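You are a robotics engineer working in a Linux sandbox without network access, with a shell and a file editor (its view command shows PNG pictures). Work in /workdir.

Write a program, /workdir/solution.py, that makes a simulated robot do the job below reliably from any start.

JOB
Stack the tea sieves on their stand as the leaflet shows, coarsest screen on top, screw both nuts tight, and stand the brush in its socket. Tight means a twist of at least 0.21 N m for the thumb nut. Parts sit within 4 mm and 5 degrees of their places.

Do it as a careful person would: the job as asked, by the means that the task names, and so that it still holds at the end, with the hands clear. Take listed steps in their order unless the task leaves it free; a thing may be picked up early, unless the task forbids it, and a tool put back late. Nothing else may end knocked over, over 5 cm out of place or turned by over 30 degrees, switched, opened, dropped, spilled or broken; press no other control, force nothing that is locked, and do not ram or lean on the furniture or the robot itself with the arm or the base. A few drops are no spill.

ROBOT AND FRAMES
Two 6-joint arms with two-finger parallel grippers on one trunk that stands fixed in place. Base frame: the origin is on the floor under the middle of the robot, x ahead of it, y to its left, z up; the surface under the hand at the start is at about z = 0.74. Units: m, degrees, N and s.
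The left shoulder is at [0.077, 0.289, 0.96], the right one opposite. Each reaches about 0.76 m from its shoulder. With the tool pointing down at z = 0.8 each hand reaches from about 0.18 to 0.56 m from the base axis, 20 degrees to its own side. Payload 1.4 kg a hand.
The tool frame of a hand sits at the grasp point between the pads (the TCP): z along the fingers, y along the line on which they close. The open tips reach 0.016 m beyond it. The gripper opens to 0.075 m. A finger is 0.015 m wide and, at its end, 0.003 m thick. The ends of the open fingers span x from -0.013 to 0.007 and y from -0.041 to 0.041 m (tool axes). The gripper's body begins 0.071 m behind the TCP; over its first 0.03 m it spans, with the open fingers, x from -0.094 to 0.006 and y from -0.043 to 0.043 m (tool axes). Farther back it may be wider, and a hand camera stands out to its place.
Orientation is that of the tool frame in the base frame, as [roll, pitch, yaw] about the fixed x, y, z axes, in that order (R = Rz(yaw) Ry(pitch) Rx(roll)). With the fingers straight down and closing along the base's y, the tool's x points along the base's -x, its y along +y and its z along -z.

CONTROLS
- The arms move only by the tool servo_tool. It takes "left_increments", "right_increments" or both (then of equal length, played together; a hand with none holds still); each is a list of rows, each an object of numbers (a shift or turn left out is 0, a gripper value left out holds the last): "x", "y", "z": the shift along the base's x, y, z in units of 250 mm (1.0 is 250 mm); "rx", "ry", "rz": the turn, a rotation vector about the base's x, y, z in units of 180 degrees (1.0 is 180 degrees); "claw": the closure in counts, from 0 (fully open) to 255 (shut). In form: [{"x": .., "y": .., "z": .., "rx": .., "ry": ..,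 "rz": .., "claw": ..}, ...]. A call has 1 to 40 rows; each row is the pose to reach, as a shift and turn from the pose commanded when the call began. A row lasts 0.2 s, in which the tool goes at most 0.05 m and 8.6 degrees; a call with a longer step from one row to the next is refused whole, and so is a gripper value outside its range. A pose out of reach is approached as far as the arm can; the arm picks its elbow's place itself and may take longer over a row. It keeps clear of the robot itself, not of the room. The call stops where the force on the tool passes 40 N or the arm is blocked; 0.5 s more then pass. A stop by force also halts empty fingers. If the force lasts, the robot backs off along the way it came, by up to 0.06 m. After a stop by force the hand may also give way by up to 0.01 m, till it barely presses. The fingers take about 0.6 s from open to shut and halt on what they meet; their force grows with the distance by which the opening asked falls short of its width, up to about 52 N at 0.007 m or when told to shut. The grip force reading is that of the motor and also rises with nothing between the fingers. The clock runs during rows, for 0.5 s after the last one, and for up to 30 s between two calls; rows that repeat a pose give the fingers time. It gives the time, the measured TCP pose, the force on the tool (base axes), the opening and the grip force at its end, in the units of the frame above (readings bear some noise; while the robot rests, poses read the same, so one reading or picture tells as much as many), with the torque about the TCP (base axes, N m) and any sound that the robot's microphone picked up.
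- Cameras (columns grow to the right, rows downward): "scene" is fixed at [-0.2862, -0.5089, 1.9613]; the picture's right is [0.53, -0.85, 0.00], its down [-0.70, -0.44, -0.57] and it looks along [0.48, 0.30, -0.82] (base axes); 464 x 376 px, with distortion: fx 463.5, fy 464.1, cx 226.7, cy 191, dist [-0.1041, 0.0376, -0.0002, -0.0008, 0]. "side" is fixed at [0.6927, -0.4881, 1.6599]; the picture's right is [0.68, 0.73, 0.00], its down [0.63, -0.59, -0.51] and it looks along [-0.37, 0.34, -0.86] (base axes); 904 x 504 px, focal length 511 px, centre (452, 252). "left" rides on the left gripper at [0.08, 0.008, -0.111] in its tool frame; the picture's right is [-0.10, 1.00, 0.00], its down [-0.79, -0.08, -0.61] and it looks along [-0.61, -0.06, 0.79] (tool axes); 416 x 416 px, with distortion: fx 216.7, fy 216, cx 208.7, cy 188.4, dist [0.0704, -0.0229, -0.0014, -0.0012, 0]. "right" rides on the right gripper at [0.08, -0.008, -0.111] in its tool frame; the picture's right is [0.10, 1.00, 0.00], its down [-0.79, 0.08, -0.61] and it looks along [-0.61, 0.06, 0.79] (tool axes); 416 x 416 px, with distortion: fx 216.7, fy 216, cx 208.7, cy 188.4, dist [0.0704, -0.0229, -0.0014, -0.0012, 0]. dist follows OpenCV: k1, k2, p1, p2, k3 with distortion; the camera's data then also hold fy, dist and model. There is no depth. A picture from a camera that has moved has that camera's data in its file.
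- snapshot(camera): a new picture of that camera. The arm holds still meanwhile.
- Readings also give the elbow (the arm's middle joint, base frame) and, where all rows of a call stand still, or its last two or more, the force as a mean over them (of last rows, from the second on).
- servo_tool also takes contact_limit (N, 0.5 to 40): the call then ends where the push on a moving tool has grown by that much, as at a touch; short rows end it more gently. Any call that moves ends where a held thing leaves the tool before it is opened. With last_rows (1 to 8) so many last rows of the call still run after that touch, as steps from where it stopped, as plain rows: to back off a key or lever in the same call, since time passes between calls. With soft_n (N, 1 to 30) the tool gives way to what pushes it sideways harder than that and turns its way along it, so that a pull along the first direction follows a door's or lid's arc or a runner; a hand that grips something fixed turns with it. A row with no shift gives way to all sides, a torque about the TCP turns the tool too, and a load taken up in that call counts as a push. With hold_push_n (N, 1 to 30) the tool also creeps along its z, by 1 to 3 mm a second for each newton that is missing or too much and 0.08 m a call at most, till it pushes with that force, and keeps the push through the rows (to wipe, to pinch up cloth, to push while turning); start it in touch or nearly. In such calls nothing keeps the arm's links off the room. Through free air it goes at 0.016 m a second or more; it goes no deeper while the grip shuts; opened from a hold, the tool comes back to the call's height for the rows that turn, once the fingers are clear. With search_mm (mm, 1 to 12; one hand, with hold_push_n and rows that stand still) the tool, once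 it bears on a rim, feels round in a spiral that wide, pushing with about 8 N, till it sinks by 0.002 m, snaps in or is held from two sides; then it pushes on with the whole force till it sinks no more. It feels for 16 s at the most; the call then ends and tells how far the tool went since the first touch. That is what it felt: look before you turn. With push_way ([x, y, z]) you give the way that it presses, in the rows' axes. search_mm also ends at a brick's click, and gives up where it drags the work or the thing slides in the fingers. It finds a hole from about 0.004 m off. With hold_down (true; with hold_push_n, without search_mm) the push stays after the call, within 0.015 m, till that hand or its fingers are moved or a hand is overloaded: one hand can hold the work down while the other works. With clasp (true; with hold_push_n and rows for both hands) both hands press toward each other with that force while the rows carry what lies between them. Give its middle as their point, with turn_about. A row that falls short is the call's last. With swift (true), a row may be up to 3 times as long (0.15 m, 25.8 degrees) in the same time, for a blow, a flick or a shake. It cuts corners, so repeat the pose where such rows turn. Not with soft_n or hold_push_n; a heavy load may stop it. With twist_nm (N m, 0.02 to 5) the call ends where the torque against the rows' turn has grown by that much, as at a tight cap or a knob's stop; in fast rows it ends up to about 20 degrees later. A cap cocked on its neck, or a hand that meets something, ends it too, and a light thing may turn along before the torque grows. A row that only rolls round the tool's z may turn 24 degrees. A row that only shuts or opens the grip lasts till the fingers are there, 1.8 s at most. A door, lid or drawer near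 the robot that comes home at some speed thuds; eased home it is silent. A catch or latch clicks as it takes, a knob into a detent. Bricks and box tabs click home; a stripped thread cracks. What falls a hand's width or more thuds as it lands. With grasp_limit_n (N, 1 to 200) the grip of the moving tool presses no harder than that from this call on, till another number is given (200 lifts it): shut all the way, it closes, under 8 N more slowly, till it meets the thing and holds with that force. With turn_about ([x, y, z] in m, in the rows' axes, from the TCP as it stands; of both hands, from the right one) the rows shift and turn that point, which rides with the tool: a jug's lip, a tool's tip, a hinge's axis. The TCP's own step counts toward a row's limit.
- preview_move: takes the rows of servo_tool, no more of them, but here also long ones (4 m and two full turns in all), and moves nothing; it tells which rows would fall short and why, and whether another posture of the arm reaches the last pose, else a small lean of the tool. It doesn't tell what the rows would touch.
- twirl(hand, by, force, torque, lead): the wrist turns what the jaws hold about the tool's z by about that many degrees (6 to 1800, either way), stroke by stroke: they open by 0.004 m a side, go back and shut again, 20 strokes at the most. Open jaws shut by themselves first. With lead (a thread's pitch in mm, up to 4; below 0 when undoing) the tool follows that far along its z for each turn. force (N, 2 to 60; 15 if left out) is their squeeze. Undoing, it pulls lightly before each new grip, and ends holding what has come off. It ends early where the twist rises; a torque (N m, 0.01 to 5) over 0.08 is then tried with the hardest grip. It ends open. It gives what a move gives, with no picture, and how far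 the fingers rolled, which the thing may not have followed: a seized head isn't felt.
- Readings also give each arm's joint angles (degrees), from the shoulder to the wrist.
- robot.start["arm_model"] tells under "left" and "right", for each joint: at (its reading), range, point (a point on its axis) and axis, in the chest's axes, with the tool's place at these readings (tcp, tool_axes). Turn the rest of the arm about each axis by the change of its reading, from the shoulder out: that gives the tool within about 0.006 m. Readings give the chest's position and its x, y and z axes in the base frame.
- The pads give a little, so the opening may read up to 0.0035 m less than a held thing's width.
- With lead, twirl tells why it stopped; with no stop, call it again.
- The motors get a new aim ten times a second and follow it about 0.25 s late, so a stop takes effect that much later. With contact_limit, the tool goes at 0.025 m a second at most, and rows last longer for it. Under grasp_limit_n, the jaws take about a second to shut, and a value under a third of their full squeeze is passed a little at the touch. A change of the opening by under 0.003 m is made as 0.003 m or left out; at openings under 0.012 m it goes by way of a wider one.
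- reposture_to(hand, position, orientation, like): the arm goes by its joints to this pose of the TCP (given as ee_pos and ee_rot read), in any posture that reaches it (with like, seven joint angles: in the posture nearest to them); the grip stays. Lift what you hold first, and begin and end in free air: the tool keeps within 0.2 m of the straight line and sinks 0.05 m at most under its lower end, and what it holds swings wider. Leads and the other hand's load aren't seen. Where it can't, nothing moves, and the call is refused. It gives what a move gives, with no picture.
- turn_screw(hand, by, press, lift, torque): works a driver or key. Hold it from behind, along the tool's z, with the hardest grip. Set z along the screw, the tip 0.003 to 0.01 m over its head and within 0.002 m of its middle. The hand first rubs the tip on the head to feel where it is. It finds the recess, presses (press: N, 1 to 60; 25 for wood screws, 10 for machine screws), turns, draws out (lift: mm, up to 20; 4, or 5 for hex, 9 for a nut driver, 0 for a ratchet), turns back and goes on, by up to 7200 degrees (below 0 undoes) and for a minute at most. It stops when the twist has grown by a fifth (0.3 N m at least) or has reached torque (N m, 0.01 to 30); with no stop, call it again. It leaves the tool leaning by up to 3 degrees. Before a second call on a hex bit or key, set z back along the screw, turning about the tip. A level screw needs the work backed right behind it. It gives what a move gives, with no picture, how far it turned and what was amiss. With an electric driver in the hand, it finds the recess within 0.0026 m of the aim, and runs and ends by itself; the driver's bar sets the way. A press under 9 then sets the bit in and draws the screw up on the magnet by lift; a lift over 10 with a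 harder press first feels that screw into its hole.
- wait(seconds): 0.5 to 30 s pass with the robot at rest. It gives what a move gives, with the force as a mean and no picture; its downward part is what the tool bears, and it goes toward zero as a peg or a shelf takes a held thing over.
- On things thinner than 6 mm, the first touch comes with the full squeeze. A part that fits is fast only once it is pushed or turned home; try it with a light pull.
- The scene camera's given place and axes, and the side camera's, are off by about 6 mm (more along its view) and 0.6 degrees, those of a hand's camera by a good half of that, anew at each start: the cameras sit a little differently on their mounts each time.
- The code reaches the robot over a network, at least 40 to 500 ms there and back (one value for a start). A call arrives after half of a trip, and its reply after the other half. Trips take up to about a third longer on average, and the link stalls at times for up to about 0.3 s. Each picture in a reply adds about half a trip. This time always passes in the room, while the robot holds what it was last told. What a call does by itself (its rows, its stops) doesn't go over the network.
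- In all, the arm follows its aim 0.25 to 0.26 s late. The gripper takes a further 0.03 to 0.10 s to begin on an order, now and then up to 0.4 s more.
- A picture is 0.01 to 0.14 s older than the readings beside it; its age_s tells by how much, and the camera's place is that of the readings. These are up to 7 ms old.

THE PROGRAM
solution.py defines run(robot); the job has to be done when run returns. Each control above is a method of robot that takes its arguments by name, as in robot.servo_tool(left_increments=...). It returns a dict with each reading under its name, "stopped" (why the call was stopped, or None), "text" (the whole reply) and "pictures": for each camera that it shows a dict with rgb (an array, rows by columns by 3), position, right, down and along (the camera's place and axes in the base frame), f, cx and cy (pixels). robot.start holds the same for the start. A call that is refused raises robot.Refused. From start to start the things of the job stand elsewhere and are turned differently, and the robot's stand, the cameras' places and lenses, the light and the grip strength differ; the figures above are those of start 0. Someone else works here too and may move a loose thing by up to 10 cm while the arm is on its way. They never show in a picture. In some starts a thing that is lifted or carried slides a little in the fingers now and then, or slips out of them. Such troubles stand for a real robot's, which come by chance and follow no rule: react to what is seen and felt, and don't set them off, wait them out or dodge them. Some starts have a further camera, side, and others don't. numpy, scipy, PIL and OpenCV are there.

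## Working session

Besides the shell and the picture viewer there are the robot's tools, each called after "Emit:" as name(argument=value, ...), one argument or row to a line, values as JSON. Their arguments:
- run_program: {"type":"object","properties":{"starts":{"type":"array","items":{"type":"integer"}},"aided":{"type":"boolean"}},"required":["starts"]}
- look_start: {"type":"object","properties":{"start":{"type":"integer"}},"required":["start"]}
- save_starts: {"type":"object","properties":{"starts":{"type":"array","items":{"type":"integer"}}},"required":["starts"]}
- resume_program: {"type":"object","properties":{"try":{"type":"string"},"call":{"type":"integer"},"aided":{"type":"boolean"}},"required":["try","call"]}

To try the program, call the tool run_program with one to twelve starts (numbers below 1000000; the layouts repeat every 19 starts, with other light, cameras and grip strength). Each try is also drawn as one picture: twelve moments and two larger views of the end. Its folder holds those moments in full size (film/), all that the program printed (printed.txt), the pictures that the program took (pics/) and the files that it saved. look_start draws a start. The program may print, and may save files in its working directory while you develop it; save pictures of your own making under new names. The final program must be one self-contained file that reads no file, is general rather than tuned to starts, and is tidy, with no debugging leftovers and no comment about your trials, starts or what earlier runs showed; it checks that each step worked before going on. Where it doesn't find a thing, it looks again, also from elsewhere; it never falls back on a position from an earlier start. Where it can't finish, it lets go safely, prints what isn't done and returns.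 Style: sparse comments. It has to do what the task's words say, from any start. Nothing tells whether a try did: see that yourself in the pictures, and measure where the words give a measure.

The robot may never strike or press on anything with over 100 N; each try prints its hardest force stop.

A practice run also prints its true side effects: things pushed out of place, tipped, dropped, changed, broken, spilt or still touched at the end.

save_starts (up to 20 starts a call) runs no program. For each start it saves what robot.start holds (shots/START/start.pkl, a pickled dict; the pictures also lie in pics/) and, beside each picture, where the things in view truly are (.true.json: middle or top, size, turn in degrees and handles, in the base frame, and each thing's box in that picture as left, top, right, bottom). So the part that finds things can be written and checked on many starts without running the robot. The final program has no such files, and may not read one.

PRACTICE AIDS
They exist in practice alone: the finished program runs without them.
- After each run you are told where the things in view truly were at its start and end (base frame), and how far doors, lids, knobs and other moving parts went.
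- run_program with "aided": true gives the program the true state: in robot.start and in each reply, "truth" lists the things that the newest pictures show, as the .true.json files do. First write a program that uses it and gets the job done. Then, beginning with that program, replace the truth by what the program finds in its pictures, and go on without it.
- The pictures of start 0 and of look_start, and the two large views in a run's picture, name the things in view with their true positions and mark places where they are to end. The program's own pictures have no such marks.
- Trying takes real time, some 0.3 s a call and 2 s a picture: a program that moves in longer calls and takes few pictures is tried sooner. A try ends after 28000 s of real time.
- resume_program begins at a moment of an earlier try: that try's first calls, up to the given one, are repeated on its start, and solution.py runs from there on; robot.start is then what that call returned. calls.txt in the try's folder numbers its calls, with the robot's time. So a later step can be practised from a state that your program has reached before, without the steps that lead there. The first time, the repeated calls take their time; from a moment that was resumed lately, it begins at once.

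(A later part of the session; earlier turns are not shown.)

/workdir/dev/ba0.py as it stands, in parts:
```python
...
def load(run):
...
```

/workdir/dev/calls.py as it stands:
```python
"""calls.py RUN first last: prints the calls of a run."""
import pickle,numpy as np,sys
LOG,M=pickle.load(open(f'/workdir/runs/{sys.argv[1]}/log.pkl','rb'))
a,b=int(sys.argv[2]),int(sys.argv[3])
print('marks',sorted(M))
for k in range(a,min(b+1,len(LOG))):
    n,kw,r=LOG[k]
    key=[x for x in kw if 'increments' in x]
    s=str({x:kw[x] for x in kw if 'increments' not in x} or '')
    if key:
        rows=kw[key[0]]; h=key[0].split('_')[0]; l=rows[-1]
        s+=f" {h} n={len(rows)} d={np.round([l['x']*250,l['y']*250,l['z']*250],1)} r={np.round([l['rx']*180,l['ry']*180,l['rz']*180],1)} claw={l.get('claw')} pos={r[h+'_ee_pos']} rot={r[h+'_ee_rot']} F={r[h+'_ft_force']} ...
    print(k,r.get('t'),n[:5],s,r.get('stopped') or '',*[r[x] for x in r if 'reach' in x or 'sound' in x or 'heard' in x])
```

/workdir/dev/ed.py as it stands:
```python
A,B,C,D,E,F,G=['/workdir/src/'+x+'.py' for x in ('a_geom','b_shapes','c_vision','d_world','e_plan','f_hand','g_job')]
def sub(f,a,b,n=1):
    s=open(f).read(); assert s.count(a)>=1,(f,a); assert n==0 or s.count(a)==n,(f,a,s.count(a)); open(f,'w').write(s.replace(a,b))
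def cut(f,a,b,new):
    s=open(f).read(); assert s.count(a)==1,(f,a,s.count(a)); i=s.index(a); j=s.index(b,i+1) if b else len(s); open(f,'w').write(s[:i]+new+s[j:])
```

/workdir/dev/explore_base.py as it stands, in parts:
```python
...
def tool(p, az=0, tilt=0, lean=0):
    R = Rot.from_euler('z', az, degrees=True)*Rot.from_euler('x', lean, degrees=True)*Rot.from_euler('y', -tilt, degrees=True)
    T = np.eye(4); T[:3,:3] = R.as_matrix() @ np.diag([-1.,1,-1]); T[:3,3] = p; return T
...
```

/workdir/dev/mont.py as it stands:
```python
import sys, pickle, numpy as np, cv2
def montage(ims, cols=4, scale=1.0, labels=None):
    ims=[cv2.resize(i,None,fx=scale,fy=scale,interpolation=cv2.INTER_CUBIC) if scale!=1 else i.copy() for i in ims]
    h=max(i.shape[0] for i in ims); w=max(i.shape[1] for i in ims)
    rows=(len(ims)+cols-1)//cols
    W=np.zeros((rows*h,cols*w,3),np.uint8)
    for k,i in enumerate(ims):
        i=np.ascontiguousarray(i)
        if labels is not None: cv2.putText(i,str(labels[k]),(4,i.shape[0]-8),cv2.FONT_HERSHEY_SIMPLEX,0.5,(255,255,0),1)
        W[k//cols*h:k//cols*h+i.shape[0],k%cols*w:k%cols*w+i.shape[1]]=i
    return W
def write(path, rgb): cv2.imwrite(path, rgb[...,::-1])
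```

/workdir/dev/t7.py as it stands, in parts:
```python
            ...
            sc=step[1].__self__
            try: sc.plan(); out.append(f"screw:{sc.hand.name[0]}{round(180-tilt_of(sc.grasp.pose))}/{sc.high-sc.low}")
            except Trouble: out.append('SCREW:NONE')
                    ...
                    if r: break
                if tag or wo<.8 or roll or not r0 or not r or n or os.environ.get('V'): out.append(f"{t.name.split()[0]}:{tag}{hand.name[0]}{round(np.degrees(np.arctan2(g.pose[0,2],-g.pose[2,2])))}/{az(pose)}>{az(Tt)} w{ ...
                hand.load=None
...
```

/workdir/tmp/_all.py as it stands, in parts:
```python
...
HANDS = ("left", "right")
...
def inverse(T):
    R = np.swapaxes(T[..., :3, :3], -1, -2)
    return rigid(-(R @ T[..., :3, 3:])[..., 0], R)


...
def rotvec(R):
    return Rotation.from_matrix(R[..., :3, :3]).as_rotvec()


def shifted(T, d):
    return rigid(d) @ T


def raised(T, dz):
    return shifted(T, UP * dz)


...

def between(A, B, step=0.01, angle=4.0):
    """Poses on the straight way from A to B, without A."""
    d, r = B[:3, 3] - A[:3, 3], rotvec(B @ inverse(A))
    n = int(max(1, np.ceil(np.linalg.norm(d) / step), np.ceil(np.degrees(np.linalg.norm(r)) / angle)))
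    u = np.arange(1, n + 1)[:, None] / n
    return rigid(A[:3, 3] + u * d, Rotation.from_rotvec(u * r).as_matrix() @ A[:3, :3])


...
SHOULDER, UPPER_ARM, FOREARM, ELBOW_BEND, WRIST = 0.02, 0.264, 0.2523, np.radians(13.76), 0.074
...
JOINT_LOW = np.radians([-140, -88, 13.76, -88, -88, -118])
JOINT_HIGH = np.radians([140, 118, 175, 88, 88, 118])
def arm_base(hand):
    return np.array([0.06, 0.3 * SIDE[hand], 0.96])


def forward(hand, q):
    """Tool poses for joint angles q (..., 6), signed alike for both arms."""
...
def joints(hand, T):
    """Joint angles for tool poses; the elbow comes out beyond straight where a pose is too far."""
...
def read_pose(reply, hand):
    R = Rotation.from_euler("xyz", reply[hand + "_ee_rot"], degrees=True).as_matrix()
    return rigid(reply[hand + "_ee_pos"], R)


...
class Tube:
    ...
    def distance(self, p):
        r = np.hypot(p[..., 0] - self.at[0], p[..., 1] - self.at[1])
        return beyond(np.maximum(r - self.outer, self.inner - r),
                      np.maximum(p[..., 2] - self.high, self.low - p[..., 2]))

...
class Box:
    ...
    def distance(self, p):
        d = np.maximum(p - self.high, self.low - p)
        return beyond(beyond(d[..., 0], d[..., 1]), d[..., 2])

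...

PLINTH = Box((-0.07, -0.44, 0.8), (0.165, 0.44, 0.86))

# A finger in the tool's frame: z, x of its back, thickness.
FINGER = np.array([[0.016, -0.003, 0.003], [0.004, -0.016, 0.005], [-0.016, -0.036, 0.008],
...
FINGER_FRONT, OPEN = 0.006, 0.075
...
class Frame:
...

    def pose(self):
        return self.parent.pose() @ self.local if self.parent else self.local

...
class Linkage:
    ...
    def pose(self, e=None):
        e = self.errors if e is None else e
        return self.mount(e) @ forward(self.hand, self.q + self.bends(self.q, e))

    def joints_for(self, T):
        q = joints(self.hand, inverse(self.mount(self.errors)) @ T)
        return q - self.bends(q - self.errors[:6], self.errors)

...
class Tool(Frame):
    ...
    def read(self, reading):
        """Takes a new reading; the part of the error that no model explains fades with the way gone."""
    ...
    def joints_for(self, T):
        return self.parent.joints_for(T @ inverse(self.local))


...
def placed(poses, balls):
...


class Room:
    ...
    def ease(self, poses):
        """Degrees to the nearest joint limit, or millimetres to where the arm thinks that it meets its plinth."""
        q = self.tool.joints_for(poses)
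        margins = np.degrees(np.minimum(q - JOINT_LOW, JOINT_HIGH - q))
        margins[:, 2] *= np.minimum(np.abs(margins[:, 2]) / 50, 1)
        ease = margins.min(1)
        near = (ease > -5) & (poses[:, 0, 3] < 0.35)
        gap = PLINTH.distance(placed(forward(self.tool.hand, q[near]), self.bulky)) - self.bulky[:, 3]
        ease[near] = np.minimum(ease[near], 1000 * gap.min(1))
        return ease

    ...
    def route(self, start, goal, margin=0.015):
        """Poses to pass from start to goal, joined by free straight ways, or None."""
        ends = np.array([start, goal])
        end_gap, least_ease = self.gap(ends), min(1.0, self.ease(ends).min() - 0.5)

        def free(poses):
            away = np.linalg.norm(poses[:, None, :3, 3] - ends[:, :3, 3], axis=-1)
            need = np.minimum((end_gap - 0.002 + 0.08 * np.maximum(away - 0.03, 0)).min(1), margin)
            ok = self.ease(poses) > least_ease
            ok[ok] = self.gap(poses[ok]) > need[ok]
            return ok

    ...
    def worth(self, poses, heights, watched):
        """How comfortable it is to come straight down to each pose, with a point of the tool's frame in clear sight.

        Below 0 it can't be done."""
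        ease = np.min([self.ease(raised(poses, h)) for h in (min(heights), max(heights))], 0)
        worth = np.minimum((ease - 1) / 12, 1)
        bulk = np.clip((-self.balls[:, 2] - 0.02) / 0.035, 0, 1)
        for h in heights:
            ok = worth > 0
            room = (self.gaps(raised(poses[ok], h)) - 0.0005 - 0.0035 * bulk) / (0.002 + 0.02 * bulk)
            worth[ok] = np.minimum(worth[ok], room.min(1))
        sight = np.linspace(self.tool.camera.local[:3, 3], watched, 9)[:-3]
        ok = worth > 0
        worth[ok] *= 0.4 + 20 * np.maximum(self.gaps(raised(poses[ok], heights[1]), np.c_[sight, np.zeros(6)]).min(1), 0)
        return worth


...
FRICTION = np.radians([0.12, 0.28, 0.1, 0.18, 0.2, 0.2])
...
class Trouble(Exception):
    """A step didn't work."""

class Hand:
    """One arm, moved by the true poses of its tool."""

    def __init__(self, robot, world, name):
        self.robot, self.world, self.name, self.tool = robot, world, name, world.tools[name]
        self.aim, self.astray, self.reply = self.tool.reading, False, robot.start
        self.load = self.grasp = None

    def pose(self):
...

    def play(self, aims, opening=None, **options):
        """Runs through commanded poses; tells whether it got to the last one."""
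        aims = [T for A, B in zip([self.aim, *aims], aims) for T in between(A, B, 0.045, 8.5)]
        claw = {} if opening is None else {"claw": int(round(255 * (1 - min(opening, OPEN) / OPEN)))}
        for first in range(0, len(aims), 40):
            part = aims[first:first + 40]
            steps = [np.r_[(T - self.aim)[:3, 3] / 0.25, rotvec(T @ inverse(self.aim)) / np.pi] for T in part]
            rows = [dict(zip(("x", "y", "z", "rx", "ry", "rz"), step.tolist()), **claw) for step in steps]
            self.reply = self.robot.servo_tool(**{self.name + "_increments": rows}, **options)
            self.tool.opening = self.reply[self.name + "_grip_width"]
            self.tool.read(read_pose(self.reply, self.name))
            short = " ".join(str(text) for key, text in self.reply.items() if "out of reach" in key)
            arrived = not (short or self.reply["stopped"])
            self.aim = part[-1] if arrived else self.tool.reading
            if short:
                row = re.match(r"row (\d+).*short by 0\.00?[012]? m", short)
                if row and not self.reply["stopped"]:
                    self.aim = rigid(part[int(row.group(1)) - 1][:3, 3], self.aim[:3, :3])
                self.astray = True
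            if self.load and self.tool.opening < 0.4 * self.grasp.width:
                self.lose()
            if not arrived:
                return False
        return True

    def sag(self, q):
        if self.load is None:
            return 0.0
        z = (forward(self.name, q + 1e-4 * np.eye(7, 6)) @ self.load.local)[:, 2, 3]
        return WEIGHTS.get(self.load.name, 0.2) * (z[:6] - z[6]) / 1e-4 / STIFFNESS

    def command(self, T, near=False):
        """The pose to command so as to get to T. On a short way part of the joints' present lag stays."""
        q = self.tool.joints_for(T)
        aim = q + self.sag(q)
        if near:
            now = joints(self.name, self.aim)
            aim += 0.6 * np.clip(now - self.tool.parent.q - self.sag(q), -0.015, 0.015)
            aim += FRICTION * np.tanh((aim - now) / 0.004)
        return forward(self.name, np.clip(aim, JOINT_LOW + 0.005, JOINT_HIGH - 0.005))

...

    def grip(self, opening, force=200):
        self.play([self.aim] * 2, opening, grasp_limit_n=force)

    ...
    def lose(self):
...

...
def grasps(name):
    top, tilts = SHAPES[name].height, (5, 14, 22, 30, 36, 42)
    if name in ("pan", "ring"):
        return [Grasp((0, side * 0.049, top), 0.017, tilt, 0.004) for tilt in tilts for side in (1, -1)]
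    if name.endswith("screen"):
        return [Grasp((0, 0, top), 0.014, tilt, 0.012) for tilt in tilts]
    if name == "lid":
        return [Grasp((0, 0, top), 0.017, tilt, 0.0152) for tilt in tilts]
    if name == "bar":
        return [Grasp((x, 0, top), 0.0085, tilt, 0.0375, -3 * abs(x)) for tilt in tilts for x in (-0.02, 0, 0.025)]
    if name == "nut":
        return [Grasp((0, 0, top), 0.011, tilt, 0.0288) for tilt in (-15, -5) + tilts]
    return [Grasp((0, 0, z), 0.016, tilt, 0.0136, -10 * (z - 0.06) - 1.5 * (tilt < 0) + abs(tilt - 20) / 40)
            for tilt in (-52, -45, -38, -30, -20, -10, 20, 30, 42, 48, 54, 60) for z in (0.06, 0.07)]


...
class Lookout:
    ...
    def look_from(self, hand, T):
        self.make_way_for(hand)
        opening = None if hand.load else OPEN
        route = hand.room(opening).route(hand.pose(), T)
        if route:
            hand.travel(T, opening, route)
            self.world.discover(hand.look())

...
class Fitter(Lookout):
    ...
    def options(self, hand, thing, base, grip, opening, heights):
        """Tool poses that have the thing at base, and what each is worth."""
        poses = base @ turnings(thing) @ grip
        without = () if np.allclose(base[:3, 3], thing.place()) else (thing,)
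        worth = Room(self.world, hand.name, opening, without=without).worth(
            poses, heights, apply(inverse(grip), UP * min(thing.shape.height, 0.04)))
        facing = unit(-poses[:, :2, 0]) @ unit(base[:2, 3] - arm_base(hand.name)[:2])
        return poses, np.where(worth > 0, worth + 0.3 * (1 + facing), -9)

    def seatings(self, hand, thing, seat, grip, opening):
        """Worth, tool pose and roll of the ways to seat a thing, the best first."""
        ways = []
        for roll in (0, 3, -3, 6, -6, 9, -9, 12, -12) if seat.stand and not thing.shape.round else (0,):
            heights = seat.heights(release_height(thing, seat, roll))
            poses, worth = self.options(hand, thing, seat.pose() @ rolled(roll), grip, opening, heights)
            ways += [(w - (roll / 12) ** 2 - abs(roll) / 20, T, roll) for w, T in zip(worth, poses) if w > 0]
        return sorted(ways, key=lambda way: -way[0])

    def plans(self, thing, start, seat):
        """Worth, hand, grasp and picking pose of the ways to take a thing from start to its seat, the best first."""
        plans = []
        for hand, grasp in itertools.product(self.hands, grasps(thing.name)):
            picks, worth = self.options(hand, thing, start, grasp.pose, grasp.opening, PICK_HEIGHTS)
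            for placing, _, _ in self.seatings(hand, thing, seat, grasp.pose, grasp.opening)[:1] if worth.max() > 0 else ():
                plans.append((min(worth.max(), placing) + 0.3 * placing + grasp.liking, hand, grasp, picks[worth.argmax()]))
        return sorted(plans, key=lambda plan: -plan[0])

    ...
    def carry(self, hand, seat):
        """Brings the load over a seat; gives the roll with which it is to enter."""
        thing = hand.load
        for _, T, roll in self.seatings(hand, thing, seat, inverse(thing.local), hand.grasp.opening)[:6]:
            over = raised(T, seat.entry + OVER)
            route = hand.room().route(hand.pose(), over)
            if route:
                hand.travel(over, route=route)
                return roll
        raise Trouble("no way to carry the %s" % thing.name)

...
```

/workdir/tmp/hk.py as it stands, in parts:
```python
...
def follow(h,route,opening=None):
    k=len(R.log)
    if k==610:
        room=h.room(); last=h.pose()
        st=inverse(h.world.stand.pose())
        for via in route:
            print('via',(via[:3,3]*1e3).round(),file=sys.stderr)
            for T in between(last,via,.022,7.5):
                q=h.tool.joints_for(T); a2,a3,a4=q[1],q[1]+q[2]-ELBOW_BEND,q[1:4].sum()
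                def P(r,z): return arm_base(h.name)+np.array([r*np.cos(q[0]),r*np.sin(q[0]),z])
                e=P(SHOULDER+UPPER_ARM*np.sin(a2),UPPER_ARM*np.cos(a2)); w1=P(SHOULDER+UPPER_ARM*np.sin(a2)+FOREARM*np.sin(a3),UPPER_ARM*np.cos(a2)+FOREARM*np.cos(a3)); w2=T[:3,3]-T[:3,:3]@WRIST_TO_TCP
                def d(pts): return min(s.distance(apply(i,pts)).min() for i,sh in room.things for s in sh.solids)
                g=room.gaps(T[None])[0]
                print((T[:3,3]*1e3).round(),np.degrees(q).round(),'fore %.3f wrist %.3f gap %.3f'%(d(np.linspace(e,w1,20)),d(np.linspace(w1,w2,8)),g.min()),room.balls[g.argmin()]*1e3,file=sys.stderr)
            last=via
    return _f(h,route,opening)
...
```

```bash
cd /workdir; export OMP_NUM_THREADS=1; tail -5 runs/019_start41/printed.txt | cut -c1-600; sed -n '606,632p' runs/019_start41/calls.txt | cut -c1-120; python dev/calls.py 019_start41 608 632 | cut -c1-230; ls runs/019_start41/film
```

```text
626 Trying again, as the brush doesn't sit right
655 DONE
calls 656 real 3963
606 1080.0 s servo_tool
607 1081.9 s servo_tool
608 1083.2 s servo_tool
609 1083.4 s snapshot
610 1090.3 s servo_tool
611 1091.4 s servo_tool
612 1091.6 s snapshot
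613 1093.2 s servo_tool
614 1094.3 s servo_tool
615 1094.5 s snapshot
616 1096.1 s servo_tool
617 1097.2 s servo_tool
618 1098.3 s servo_tool
619 1099.4 s servo_tool
620 1101.3 s servo_tool
621 1103.3 s servo_tool
622 1104.8 s servo_tool
623 1106.9 s servo_tool
624 1108.2 s servo_tool
625 1109.5 s servo_tool
626 1109.8 s snapshot
627 1111.4 s servo_tool
628 1115.4 s servo_tool
629 1115.6 s snapshot
630 1118.4 s servo_tool
631 1118.6 s snapshot
632 1123.0 s servo_tool
marks [10, 32, 54, 79, 98, 120, 140, 159, 182, 210, 236, 307, 336, 519, 599]
608 1083.2 servo  left n=3 d=[ 1.2  2.3 38.7] r=[0.1 0.7 0.5] claw=None pos=[0.2925, -0.0113, 0.8354] rot=[-179.4, -45.2, -115.5] F=[-1.7, -0.2, -1.0] M=[-0.05, -0.03, -0.01] w=0.0128 
609 None snaps {'camera': 'left'} 
610 1090.3 servo  left n=29 d=[261.6 192.9  12. ] r=[ 1.5  0.1 19.6] claw=None pos=[0.5558, 0.1871, 0.8526] rot=[-179.6, -43.6, -95.8] F=[2.7, 1.5, -2.2] M=[0.03, -0.07, 0.0] w=0.0128 
611 1091.4 servo  left n=2 d=[2.7 5.5 4.5] r=[0.3 0.6 0.3] claw=None pos=[0.5574, 0.1886, 0.8575] rot=[-179.9, -43.6, -95.3] F=[-4.6, -0.2, 0.1] M=[0.01, -0.03, 0.0] w=0.0128 
612 None snaps {'camera': 'left'} 
613 1093.2 servo  left n=3 d=[ -0.7  -7.2 -10.1] r=[-0.7 -1.8 -0.8] claw=None pos=[0.5553, 0.1837, 0.8389] rot=[-179.5, -44.1, -96.0] F=[2.6, 1.1, -1.7] M=[0.0, 0.02, 0.03] w=0.0128 
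614 1094.3 servo  left n=2 d=[-0.4 -1.3 -1.1] r=[0.1 0.3 0.1] claw=None pos=[0.5546, 0.1825, 0.8377] rot=[-179.5, -44.1, -96.0] F=[-0.6, -0.2, -0.1] M=[0.04, -0.03, 0.0] w=0.0128 
615 None snaps {'camera': 'left'} 
616 1096.1 servo  left n=3 d=[-1.4 -1.4 -9.6] r=[-0.   0.2 -0.4] claw=None pos=[0.5536, 0.1812, 0.8337] rot=[-179.1, -44.1, -96.6] F=[1.8, 0.4, -0.4] M=[0.05, 0.04, -0.02] w=0.0128 
617 1097.2 servo  left n=2 d=[0.9 0.3 4. ] r=[ 0.  -0.1  0.3] claw=None pos=[0.554, 0.1809, 0.8345] rot=[-179.0, -44.1, -96.6] F=[-0.5, 0.5, -0.9] M=[0.05, -0.02, 0.0] w=0.0128 
618 1098.3 servo  left n=2 d=[-0.2  0.4 -2.6] r=[0.  0.1 0. ] claw=None pos=[0.5539, 0.181, 0.834] rot=[-179.0, -44.1, -96.6] F=[-0.7, -0.1, -0.3] M=[0.04, -0.03, 0.0] w=0.0128 
619 1099.4 servo  left n=2 d=[0.3 0.1 2.1] r=[ 0.  -0.1  0. ] claw=None pos=[0.5535, 0.1809, 0.8341] rot=[-179.1, -44.1, -96.5] F=[3.4, 1.0, -0.5] M=[0.04, 0.01, 0.01] w=0.0128 
620 1101.3 servo  left n=6 d=[  0.    0.  -13.7] r=[-0. -0.  0.] claw=None pos=[0.5547, 0.18, 0.8278] rot=[-178.3, -44.0, -97.1] F=[-5.7, -0.8, 0.0] M=[0.06, 0.01, 0.02] w=0.0128 
621 1103.3 servo  left n=6 d=[-8.9 -1.1 -1. ] r=[-0.  0.  0.] claw=None pos=[0.552, 0.1789, 0.8269] rot=[-175.6, -44.2, -98.8] F=[5.2, 0.9, 0.4] M=[0.08, -0.06, 0.01] w=0.0128 
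622 1104.8 servo  left n=4 d=[ 7.   0.2 -2. ] r=[-0.  0.  0.] claw=None pos=[0.5546, 0.1785, 0.8249] rot=[-177.8, -44.6, -97.2] F=[-4.3, -0.2, 0.4] M=[-0.06, -0.09, 0.02] w=0.0128 
623 1106.9 servo  left n=7 d=[ -0.    0.  -20.1] r=[-0. -0.  0.] claw=None pos=[0.5546, 0.1785, 0.8057] rot=[-178.0, -44.6, -97.1] F=[-3.2, -0.5, 1.3] M=[-0.06, 0.01, -0.02] w=0.0128 
624 1108.2 servo {'grasp_limit_n': 200} left n=2 d=[0. 0. 0.] r=[0. 0. 0.] claw=148 pos=[0.5537, 0.1786, 0.8037] rot=[-178.3, -44.7, -96.8] F=[2.0, 0.8, -0.6] M=[-0.04, 0.02, 0.02] w=0.0319 
625 1109.5 servo  left n=3 d=[ 1.5  1.6 44.1] r=[-0.5  0.7  0.6] claw=None pos=[0.5561, 0.1803, 0.8421] rot=[-179.8, -44.8, -95.6] F=[5.0, -0.2, -0.2] M=[0.0, -0.01, -0.05] w=0.0319 
626 None snaps {'camera': 'left'} 
627 1111.4 servo  left n=3 d=[ 2.6  1.2 38.5] r=[-0.1  1.2  0.1] claw=None pos=[0.5639, 0.1814, 0.8843] rot=[-178.1, -44.4, -96.4] F=[-7.9, -1.7, -1.1] M=[0.03, -0.21, -0.02] w=0.0319 
628 1115.4 servo  left n=16 d=[-129.4   17.6   38.8] r=[ 54.5 -30.  -40.8] claw=0 pos=[0.4286, 0.1986, 0.9234] rot=[-179.6, 15.1, -139.5] F=[1.8, -1.1, 0.9] M=[-0.02, 0.01, 0.02] w=0.0745 
629 None snaps {'camera': 'left'} 
630 1118.4 servo  left n=8 d=[  -2.7 -183.1    0.9] r=[-0.9  0.1  0.1] claw=0 pos=[0.4267, 0.0161, 0.9259] rot=[-178.2, 14.9, -139.5] F=[-3.0, 2.8, -1.2] M=[0.0, -0.01, -0.04] w=0.0745 
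631 None snaps {'camera': 'left'} 
632 1123.0 servo  left n=16 d=[ -9.3 276.3 -73.3] r=[ 23.4 -19.3  20. ] claw=0 pos=[0.4159, 0.2927, 0.8531] rot=[-178.3, 45.1, -118.8] F=[0.4, 0.6, 1.6] M=[0.0, 0.04, -0.05] w=0.0745 
00_0s.png
01_51s.png
02_88s.png
03_133s.png
04_197s.png
05_286s.png
06_360s.png
07_500s.png
08_692s.png
09_857s.png
10_1002s.png
11_1164s.png
```

```bash
cd /workdir; python - <<'E'
import pickle,numpy as np
LOG,M=pickle.load(open('/workdir/runs/019_start41/log.pkl','rb'))
for k in range(585,656):
    r=LOG[k][2]
    t=[(x['name'],x['centre'],x.get('yaw')) for x in r.get('truth') or [] if 'stand' in x['name'] or 'leaf' in x['name']]
    if t and LOG[k][0]=='snapshot': print(k,t)
print([ (x['name'],x['centre']) for x in LOG[0][2]['truth']])
E
```

```text
585 [('sieve stand', [0.511, 0.104, 0.825], 90.0)]
599 [('sieve stand', [0.511, 0.104, 0.825], 90.0)]
602 [('sieve stand', [0.511, 0.104, 0.825], 90.0)]
605 [('sieve stand', [0.511, 0.104, 0.825], 90.0)]
609 [('sieve stand', [0.511, 0.104, 0.825], 90.0)]
612 [('sieve stand', [0.511, 0.104, 0.825], 90.0)]
615 [('sieve stand', [0.511, 0.104, 0.825], 90.0)]
626 [('sieve stand', [0.511, 0.104, 0.825], 90.0)]
629 [('sieve stand', [0.508, 0.107, 0.825], 93.0)]
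631 [('sieve stand', [0.508, 0.107, 0.825], 93.0), ('sieve leaflet', [0.727, -0.217, 0.873], -98.0)]
633 [('sieve stand', [0.508, 0.107, 0.825], 93.0)]
635 [('sieve stand', [0.508, 0.107, 0.825], 93.0)]
637 [('sieve stand', [0.508, 0.107, 0.825], 93.0)]
639 [('sieve stand', [0.508, 0.107, 0.825], 93.0), ('sieve leaflet', [0.727, -0.217, 0.873], -98.0)]
641 [('sieve stand', [0.508, 0.107, 0.825], 93.0)]
644 [('sieve stand', [0.508, 0.107, 0.825], 93.0)]
646 [('sieve stand', [0.508, 0.107, 0.825], 93.0)]
648 [('sieve stand', [0.508, 0.107, 0.825], 93.0)]
650 [('sieve stand', [0.508, 0.107, 0.825], 93.0), ('sieve leaflet', [0.727, -0.217, 0.873], -98.0)]
652 [('sieve stand', [0.508, 0.107, 0.825], 93.0)]
655 [('sieve stand', [0.508, 0.107, 0.825], 93.0)]
[('sieve stand', [0.512, 0.105, 0.825]), ('catch pan', [0.502, 0.432, 0.759]), ('sieve ring', [0.37, 0.441, 0.765]), ('fine screen', [0.367, -0.278, 0.756]), ('sieve ring', [0.362, 0.309, 0.765]), ('medium screen', [0.496, -0.156, 0.756]), ('sieve ring', [0.494, 0.301, 0.765]), ('coarse screen', [0.371, -0.153, 0.756]), ('sieve lid', [0.492, -0.281, 0.761]), ('clamp bar', [0.354, 0.077, 0.761]), ('screen brush', [0.296, -0.007, 0.794]), ('thumb nut', [0.3, 0.153, 0.752]), ('thumb nut', [0.299, 0.083, 0.752]), ('clamp tray', [0.329, 0.078, 0.752]), ('screen tray', [0.432, -0.217, 0.746]), ('ring tray', [0.432, 0.371, 0.746])]
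```

View /workdir/runs/019_start41/film/11_1164s.png

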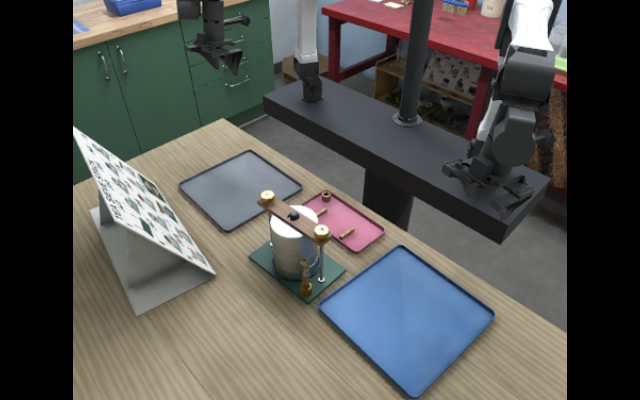

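```bash
cd /workdir; export OMP_NUM_THREADS=1; sed -i 's/if k==610:/if k in (625,627,628):/; s/room=h.room()/room=h.room(max(opening or 0,h.tool.opening))/' tmp/hk.py; HOOK=tmp/hk.py Q=1 python dev/rp.py 019_start41 609 633 2>&1 | cut -c1-200
```

```text
via [541. 183. 843.]
[541. 183. 823.] [  3.  72.  45.  70.  44. -78.] fore 0.150 wrist 0.135 gap 0.004 [  3.3 -18.6  -4.    2.7]
[541. 183. 843.] [  3.  70.  44.  73.  44. -78.] fore 0.161 wrist 0.138 gap 0.004 [ -7.9 -18.1   3.    2.2]
via [543. 183. 882.]
[543. 183. 862.] [  3.  72.  37.  80.  44. -78.] fore 0.169 wrist 0.145 gap 0.003 [ -1.   22.9 -32.    7. ]
[543. 183. 882.] [  3.  71.  33.  84.  44. -78.] fore 0.179 wrist 0.152 gap 0.004 [  1.   20.9 -21.    5. ]
via [507. 226. 934.]
[540. 195. 896.] [  4.  67.  38.  83.  44. -77.] fore 0.198 wrist 0.166 gap -0.005 [-2.1 39.7  3.   2.2]
[529. 205. 909.] [  6.  63.  43.  83.  44. -75.] fore 0.214 wrist 0.178 gap -0.003 [ 4.  39.5  9.   2. ]
[518. 216. 921.] [  7.  59.  47.  84.  43. -73.] fore 0.230 wrist 0.191 gap 0.010 [ 4.3 39.2 14.5  1.7]
[507. 226. 934.] [  8.  56.  50.  85.  43. -71.] fore 0.246 wrist 0.204 gap 0.029 [ 4.3 39.2 14.5  1.7]
via [410. 202. 919.]
[497. 224. 932.] [  7.  53.  53.  84.  38. -69.] fore 0.249 wrist 0.201 gap 0.029 [  4.3 -39.2  14.5   1.7]
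[487. 221. 931.] [  5.  50.  56.  81.  32. -67.] fore 0.252 wrist 0.198 gap 0.018 [  4.3 -39.2  14.5   1.7]
[478. 219. 929.] [  4.  46.  60.  79.  27. -65.] fore 0.254 wrist 0.194 gap 0.009 [  4.3 -39.2  14.5   1.7]
[468. 216. 928.] [  1.  43.  64.  76.  21. -63.] fore 0.255 wrist 0.191 gap 0.004 [ -2.3 -39.2  14.5   1.7]
[458. 214. 926.] [ -1.  39.  68.  73.  16. -62.] fore 0.255 wrist 0.189 gap 0.002 [ -2.3 -39.2  14.5   1.7]
[449. 212. 925.] [ -3.  35.  73.  70.  10. -60.] fore 0.256 wrist 0.187 gap 0.001 [ -2.3 -39.2  14.5   1.7]
[439. 209. 923.] [ -6.  32.  77.  67.   5. -58.] fore 0.257 wrist 0.187 gap 0.006 [ -8.  -39.5   9.    2. ]
[429. 207. 922.] [ -9.  28.  82.  64.  -1. -57.] fore 0.259 wrist 0.188 gap 0.015 [-13.8 -39.7   3.    2.2]
[420. 204. 920.] [-12.  25.  87.  60.  -7. -55.] fore 0.261 wrist 0.190 gap 0.024 [-13.8 -39.7   3.    2.2]
[410. 202. 919.] [-16.  21.  92.  57. -12. -54.] fore 0.264 wrist 0.193 gap 0.030 [-2.3 39.2 14.5  1.7]
```

View /workdir/tmp/a.png

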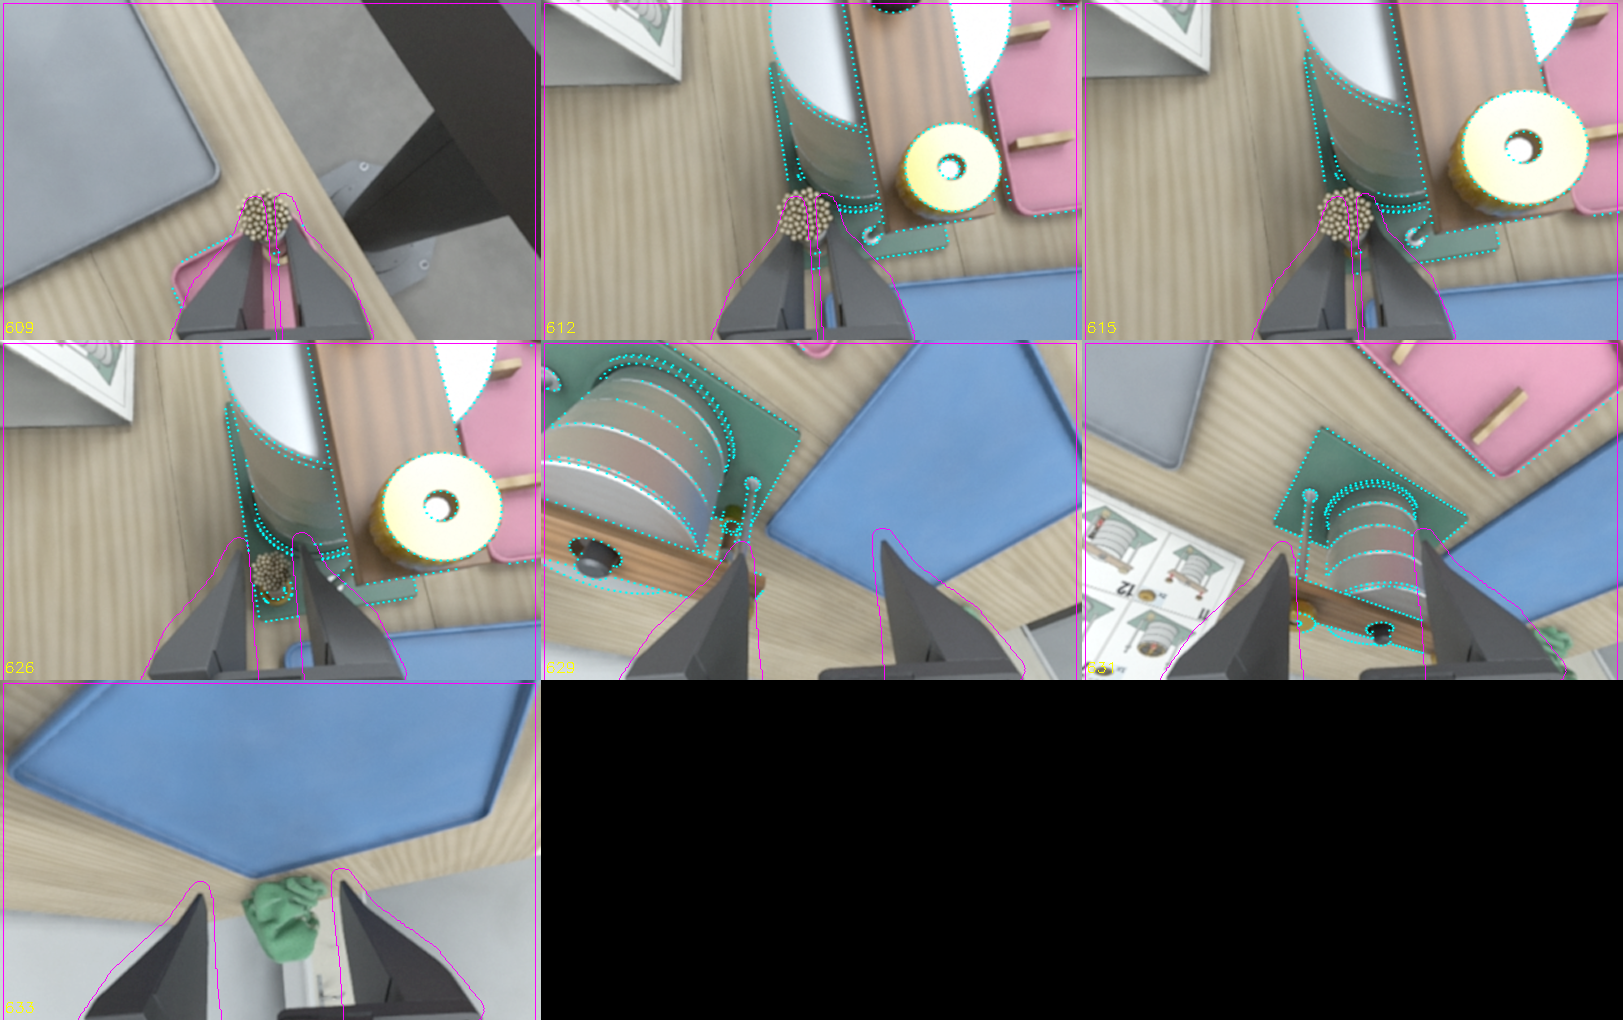

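```bash
cd /workdir; cp -r src tmp/src_019; cat > tmp/e1.py <<'E'
exec(open('/workdir/dev/ed.py').read())
# ---- hand
cut(F,'class Hand:','    def pose(self):','''def allowed(q):
    """Joint angles within their ranges, with the elbow kept from stretching out."""
    q = q + max(JOINT_LOW[2] + np.radians(8) - q[2], 0) * np.array([0, -0.5, 1, -0.5, 0, 0])
    return np.clip(q, JOINT_LOW + 0.005, JOINT_HIGH - 0.005)


class Hand:
    """One arm, moved by the true poses of its tool."""

    def __init__(self, robot, world, name):
        self.robot, self.world, self.name, self.tool = robot, world, name, world.tools[name]
        self.aim, self.astray, self.reply = self.tool.reading, False, robot.start
        self.load = self.grasp = None

''')
cut(F,'    def play(self','    def sag(self','''    def take_in(self, reply):
        self.reply, self.tool.opening = reply, reply[self.name + "_grip_width"]
        self.tool.read(read_pose(reply, self.name))

    def rows(self, aims):
        """Splits the way into rows that are short enough, also for a nearly straight elbow, which sets the arm swinging."""
        bends = np.degrees(joints(self.name, np.array([self.aim, *aims]))[:, 2] - ELBOW_BEND)
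        least = np.abs(np.diff(bends)) / np.maximum((bends[1:] + bends[:-1]) / 12, 4)
        return [T for A, B, n in zip([self.aim, *aims], aims, least) for T in between(A, B, 0.045, 8.5, n)]

    def play(self, aims, opening=None, **options):
        """Runs through commanded poses; tells whether it got to the last one."""
        aims, arrived = self.rows(aims), True
        claw = {} if opening is None else {"claw": int(round(255 * (1 - min(opening, OPEN) / OPEN)))}
        while aims and arrived:
            part, aims = aims[:40], aims[40:]
            steps = [np.r_[(T - self.aim)[:3, 3] / 0.25, rotvec(T @ inverse(self.aim)) / np.pi] for T in part]
            rows = [dict(zip(("x", "y", "z", "rx", "ry", "rz"), step.tolist()), **claw) for step in steps]
            self.take_in(self.robot.servo_tool(**{self.name + "_increments": rows}, **options))
            arrived = not (self.reply["stopped"] or any("out of reach" in key for key in self.reply))
            self.aim = part[-1]
        if self.astray or not arrived:
            self.stay()
        if self.load and self.tool.opening < 0.4 * self.grasp.width:
            self.lose()
        return arrived

    def stay(self):
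        """Commands the arm to where it is, as the commanded pose is unknown after a call that ended early."""
        self.aim = forward(self.name, allowed(self.tool.parent.q + self.sag(self.tool.parent.q)))
        angles = Rotation.from_matrix(self.aim[:3, :3]).as_euler("xyz", degrees=True)
        try:
            self.take_in(self.robot.reposture_to(hand=self.name, position=self.aim[:3, 3].tolist(), orientation=angles.tolist(),
                                                 like=self.reply[self.name + "_joint angles"]))
            self.astray = False
        except self.robot.Refused:
            self.astray = True

''')
cut(F,'    def command(self','    def grip(self','''    def command(self, T, keep=0.0):
        """The pose to command so as to get to T. On a short way a share of the joints' present lag is kept."""
        q = self.tool.joints_for(T)
        aim = q + self.sag(q)
        if keep:
            now, trail = joints(self.name, self.aim), np.linalg.norm((self.aim - self.tool.reading)[:3, 3])
            aim += keep * (now - self.tool.parent.q - self.sag(q)) * 0.01 / max(trail, 0.01)
            aim += FRICTION * np.tanh((aim - now) / 0.004)
        return forward(self.name, allowed(aim))

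    def glide(self, aim, step):
        way = between(self.aim, aim, step, 7)
        if not self.play([*way, way[-1]]):
            raise Trouble("the %s hand was stopped" % self.name)

    def nudge(self, shift, step=0.003):
        self.glide(forward(self.name, allowed(joints(self.name, shifted(self.aim, shift)))), step)

    def lower(self, T, within=0.001, tries=3):
        """Comes down to T and nudges the tool sideways, never back up, as the joints lag otherwise on that way."""
        for attempt in range(tries):
            miss = self.miss(T)
            aside = np.hypot(miss[0], miss[1])
            if aside < within and miss[2] > -0.002:
                return
            self.glide(self.command(raised(T, -max(miss[2], 0)), 0.9 if attempt and aside > 0.002 else 0.6), 0.007)

    def follow(self, route):
        """Goes straight from pose to pose, to end in free air."""
        aims, last = [], self.aim
        for via in route:
            way = between(last, self.command(via), 0.022 if self.load else 0.03, 7.5)
            aims, last = aims + [*way, way[-1], way[-1]], way[-1]
        return self.play(aims[:-1])

    def rise(self, height):
        """Goes straight up, as far as there is reach and room."""
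        room, way = self.room(), np.array([raised(self.pose(), dz) for dz in np.linspace(0, height, 9)])
        ease, gap = room.ease(way), room.gap(way)
        free = (ease > min(ease[0] - 0.5, 1.5)) & (gap > min(gap[0] - 0.002, 0.002))
        self.follow([way[max(np.cumprod(free).sum() - 1, 2)]])

    def route(self, T, opening=None):
        """A free way to T; the fingers take the opening beforehand if they have room for that."""
        if opening is not None and abs(opening - self.tool.opening) > 0.003:
            widths = np.linspace(self.tool.opening, opening, 4)[1:]
            if min(self.room(width).gap(self.pose()[None])[0] for width in widths) > 0.008:
                self.grip(opening)
        return self.room().route(self.pose(), T)

    def travel(self, T, opening=None, route=None):
        route = route or self.route(T, opening)
        if route is None and opening is not None and self.room().gap(self.pose()[None])[0] < 0.025:
            self.rise(0.04)
            route = self.route(T, opening)
        if route is None:
            raise Trouble("no free way for the %s hand" % self.name)
        if not self.follow(route) or np.linalg.norm(self.miss(T)) > 0.018:
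            raise Trouble("the %s hand was held up on its way" % self.name)
        if opening is not None and abs(opening - self.tool.opening) > 0.003:
            self.grip(opening)

''')
sub(A,'''def between(A, B, step=0.01, angle=4.0):''','''def between(A, B, step=0.01, angle=4.0, least=1):''')
sub(A,'''n = int(max(1, np.ceil(np.linalg.norm(d) / step), np.ceil(np.degrees(np.linalg.norm(r)) / angle)))''','''n = int(np.ceil(max(1, least, np.linalg.norm(d) / step, np.degrees(np.linalg.norm(r)) / angle)))''')
# ---- room
sub(E,'''        margins[:, 2] *= np.minimum(np.abs(margins[:, 2]) / 50, 1)
''','''        margins[:, 2] *= np.minimum(np.abs(margins[:, 2]) / 64, 1) ** 1.6
''')
sub(E,'''        gap = PLINTH.distance(placed(forward(self.tool.hand, q[near]), self.bulky)) - self.bulky[:, 3]
''','''        p = placed(forward(self.tool.hand, q[near]), self.bulky)
        gap = np.min([solid.distance(p) for solid in (PLINTH, *ARM_FEET)], 0) - self.bulky[:, 3]
''')
sub(E,'where the arm thinks that it meets its plinth','where the arm thinks that it meets the robot')
sub(B,'''PLINTH = Box((-0.07, -0.44, 0.8), (0.165, 0.44, 0.86))
''','''PLINTH = Box((-0.07, -0.44, 0.8), (0.165, 0.44, 0.86))
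ARM_FEET = [Tube(0.86, 1.0, 0.068, at=arm_base(hand)[:2]) for hand in HANDS]
''')
sub(E,'min(1.0, self.ease(ends).min() - 0.5)','min(3.0, self.ease(ends).min() - 0.5)')
sub(E,'''        ease = np.min([self.ease(raised(poses, h)) for h in (min(heights), max(heights))], 0)
        worth = np.minimum((ease - 1) / 12, 1)
''','''        worth = np.minimum(np.min([(self.ease(raised(poses, h)) - 1) / full for h, full in zip(heights, (12, 12, 4))], 0), 1)
''')
# ---- job
sub(G,'''        opening = None if hand.load else OPEN
        route = hand.room(opening).route(hand.pose(), T)
''','''        opening = None if hand.load else OPEN
        route = hand.route(T, opening)
''')
sub(G,'route = hand.room().route(hand.pose(), over)','route = hand.route(over)')
sub(G,'''(5, 14, 22, 30, 36, 42)
''','''(5, 14, 22, 30, 36, 42, 47)
''')
sub(G,'for tilt in (-15, -5) + tilts]','for tilt in (-15, -5) + tilts + (54, 62)]')
sub(G,'''np.where(worth > 0, worth + 0.3 * (1 + facing), -9)''','''np.where(worth > 0, 3 - 0.25 / (np.abs(worth) + 0.1) + 0.2 * facing, -9)''')
sub(G,'''plans.append((min(worth.max(), placing) + 0.3 * placing + grasp.liking,''','''plans.append((0.7 * worth.max() + placing + grasp.liking,''')
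sub(G,'''for w, T in zip(worth, poses) if w > 0]''','''for w, T in zip(worth, poses) if w > 0]''')
sub(G,'''(w - (roll / 12) ** 2 - abs(roll) / 20, T, roll)''','''(w - 0.6 * (roll / 12) ** 2 - abs(roll) / 40, T, roll)''')
E
python tmp/e1.py; sed -i 's/if tag or wo<.8 or roll/bend=np.degrees(hand.tool.joints_for(raised(Tt,seat.entry))[2]-ELBOW_BEND)\n                if tag or bend<28 or roll/; s/ w{wo:.1f} / b{bend:.0f} /' dev/t7.py; export OMP_NUM_THREADS=1; (E=1 python dev/t7.py 2 5 8 9 11 > tmp/o1.txt 2>&1 &) ; E=1 timeout 570 python dev/t7.py 15 18 3 16 6 > tmp/o2.txt 2>&1; cat tmp/o1.txt tmp/o2.txt
```

```text
== 2 5 s lid:RELAYl22/-35>-17 b37 r2,2 | bar:l22/-90>-85 b31 roll6 r1,2 | screw:l42/112 | screw:l22/120 | screw:l42/112
== 5 4 s bar:l47/-89>-88 b31 roll6 r1,2 | screw:r62/116 | screw:l47/120 | screw:r62/116
== 8 4 s lid:r47/13>46 b24 r1,2 | bar:l22/-86>-97 b30 roll12 r1,2 | screw:l47/116 | screw:l30/116 | screw:l42/108
== 9 4 s bar:r30/95>91 b35 roll3 r2,2 | screw:r22/120 | screw:l42/120 | screw:r22/120
== 15 4 s bar:l36/-90>-92 b34 roll6 r1,2 | screw:r30/120 | screw:l30/116 | screw:r30/120
== 18 4 s bar:l36/-90>-89 b36 roll6 r1,2 | screw:r36/120 | screw:l30/120 | screw:r36/120
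== 3 4 s bar:l22/-91>-90 b36 roll-3 r1,2 | screw:l22/120 | screw:l36/116 | screw:l22/120 | brush:l-38/53>85 b21 r2,4
== 16 4 s screw:l22/116 | screw:l22/120 | screw:l22/116
== 6 5 s screw:r22/120 | screw:l22/120 | screw:r22/120
```

```bash
cd /workdir; export OMP_NUM_THREADS=1; sleep 5; tail -2 tmp/o1.txt; sed -i 's/if tag or bend<28 or roll or/if tag or bend<27 or/; s/try: sc.plan(); out.append(f"screw/try: sc.plan(); (sc.high-sc.low<100 or 180-tilt_of(sc.grasp.pose)>48) and out.append(f"screw/' dev/t7.py; (for e in 2 3; do E=$e python dev/t7.py $(seq 0 18); done > tmp/o1.txt 2>&1 &) ; for e in 4 5; do E=$e python dev/t7.py $(seq 0 18); done > tmp/o2.txt 2>&1; sleep 8; cat tmp/o1.txt tmp/o2.txt | grep -v " s $" | sort -k2 -n
```

```text
== 9 4 s bar:r30/95>91 b35 roll3 r2,2 | screw:r22/120 | screw:l42/120 | screw:r22/120
== 11 4 s bar:l22/-90>-94 b30 roll6 r1,2 | screw:l42/116 | screw:l22/120 | screw:l42/116
== 2 5 s lid:RELAYl22/-35>-17 b38 r2,2
== 2 5 s lid:RELAYl22/-35>-17 b40 r2,2
== 2 5 s lid:RELAYl22/-35>-17 b48 r2,2
== 2 5 s lid:RELAYl22/-35>-17 b52 r2,2
== 3 4 s brush:l-38/53>85 b20 r2,4
== 5 4 s fine:r36/-1>32 b26 r1,2 | screw:r62/116 | screw:r62/116
== 5 4 s screw:r54/116 | screw:r54/116
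== 5 4 s screw:r62/120 | screw:r62/120
== 5 4 s screw:r62/120 | screw:r62/120
== 8 5 s lid:RELAYl22/-49>-14 b31 r2,2
== 8 5 s lid:RELAYl22/-49>-14 b33 r2,2
== 8 5 s lid:RELAYl22/-49>-14 b37 r2,2
== 8 6 s lid:RELAYl22/-49>-14 b44 r2,2
== 15 4 s fine:r22/-15>32 b26 r1,2
== 16 3 s fine:r22/98>63 b27 r1,2
```

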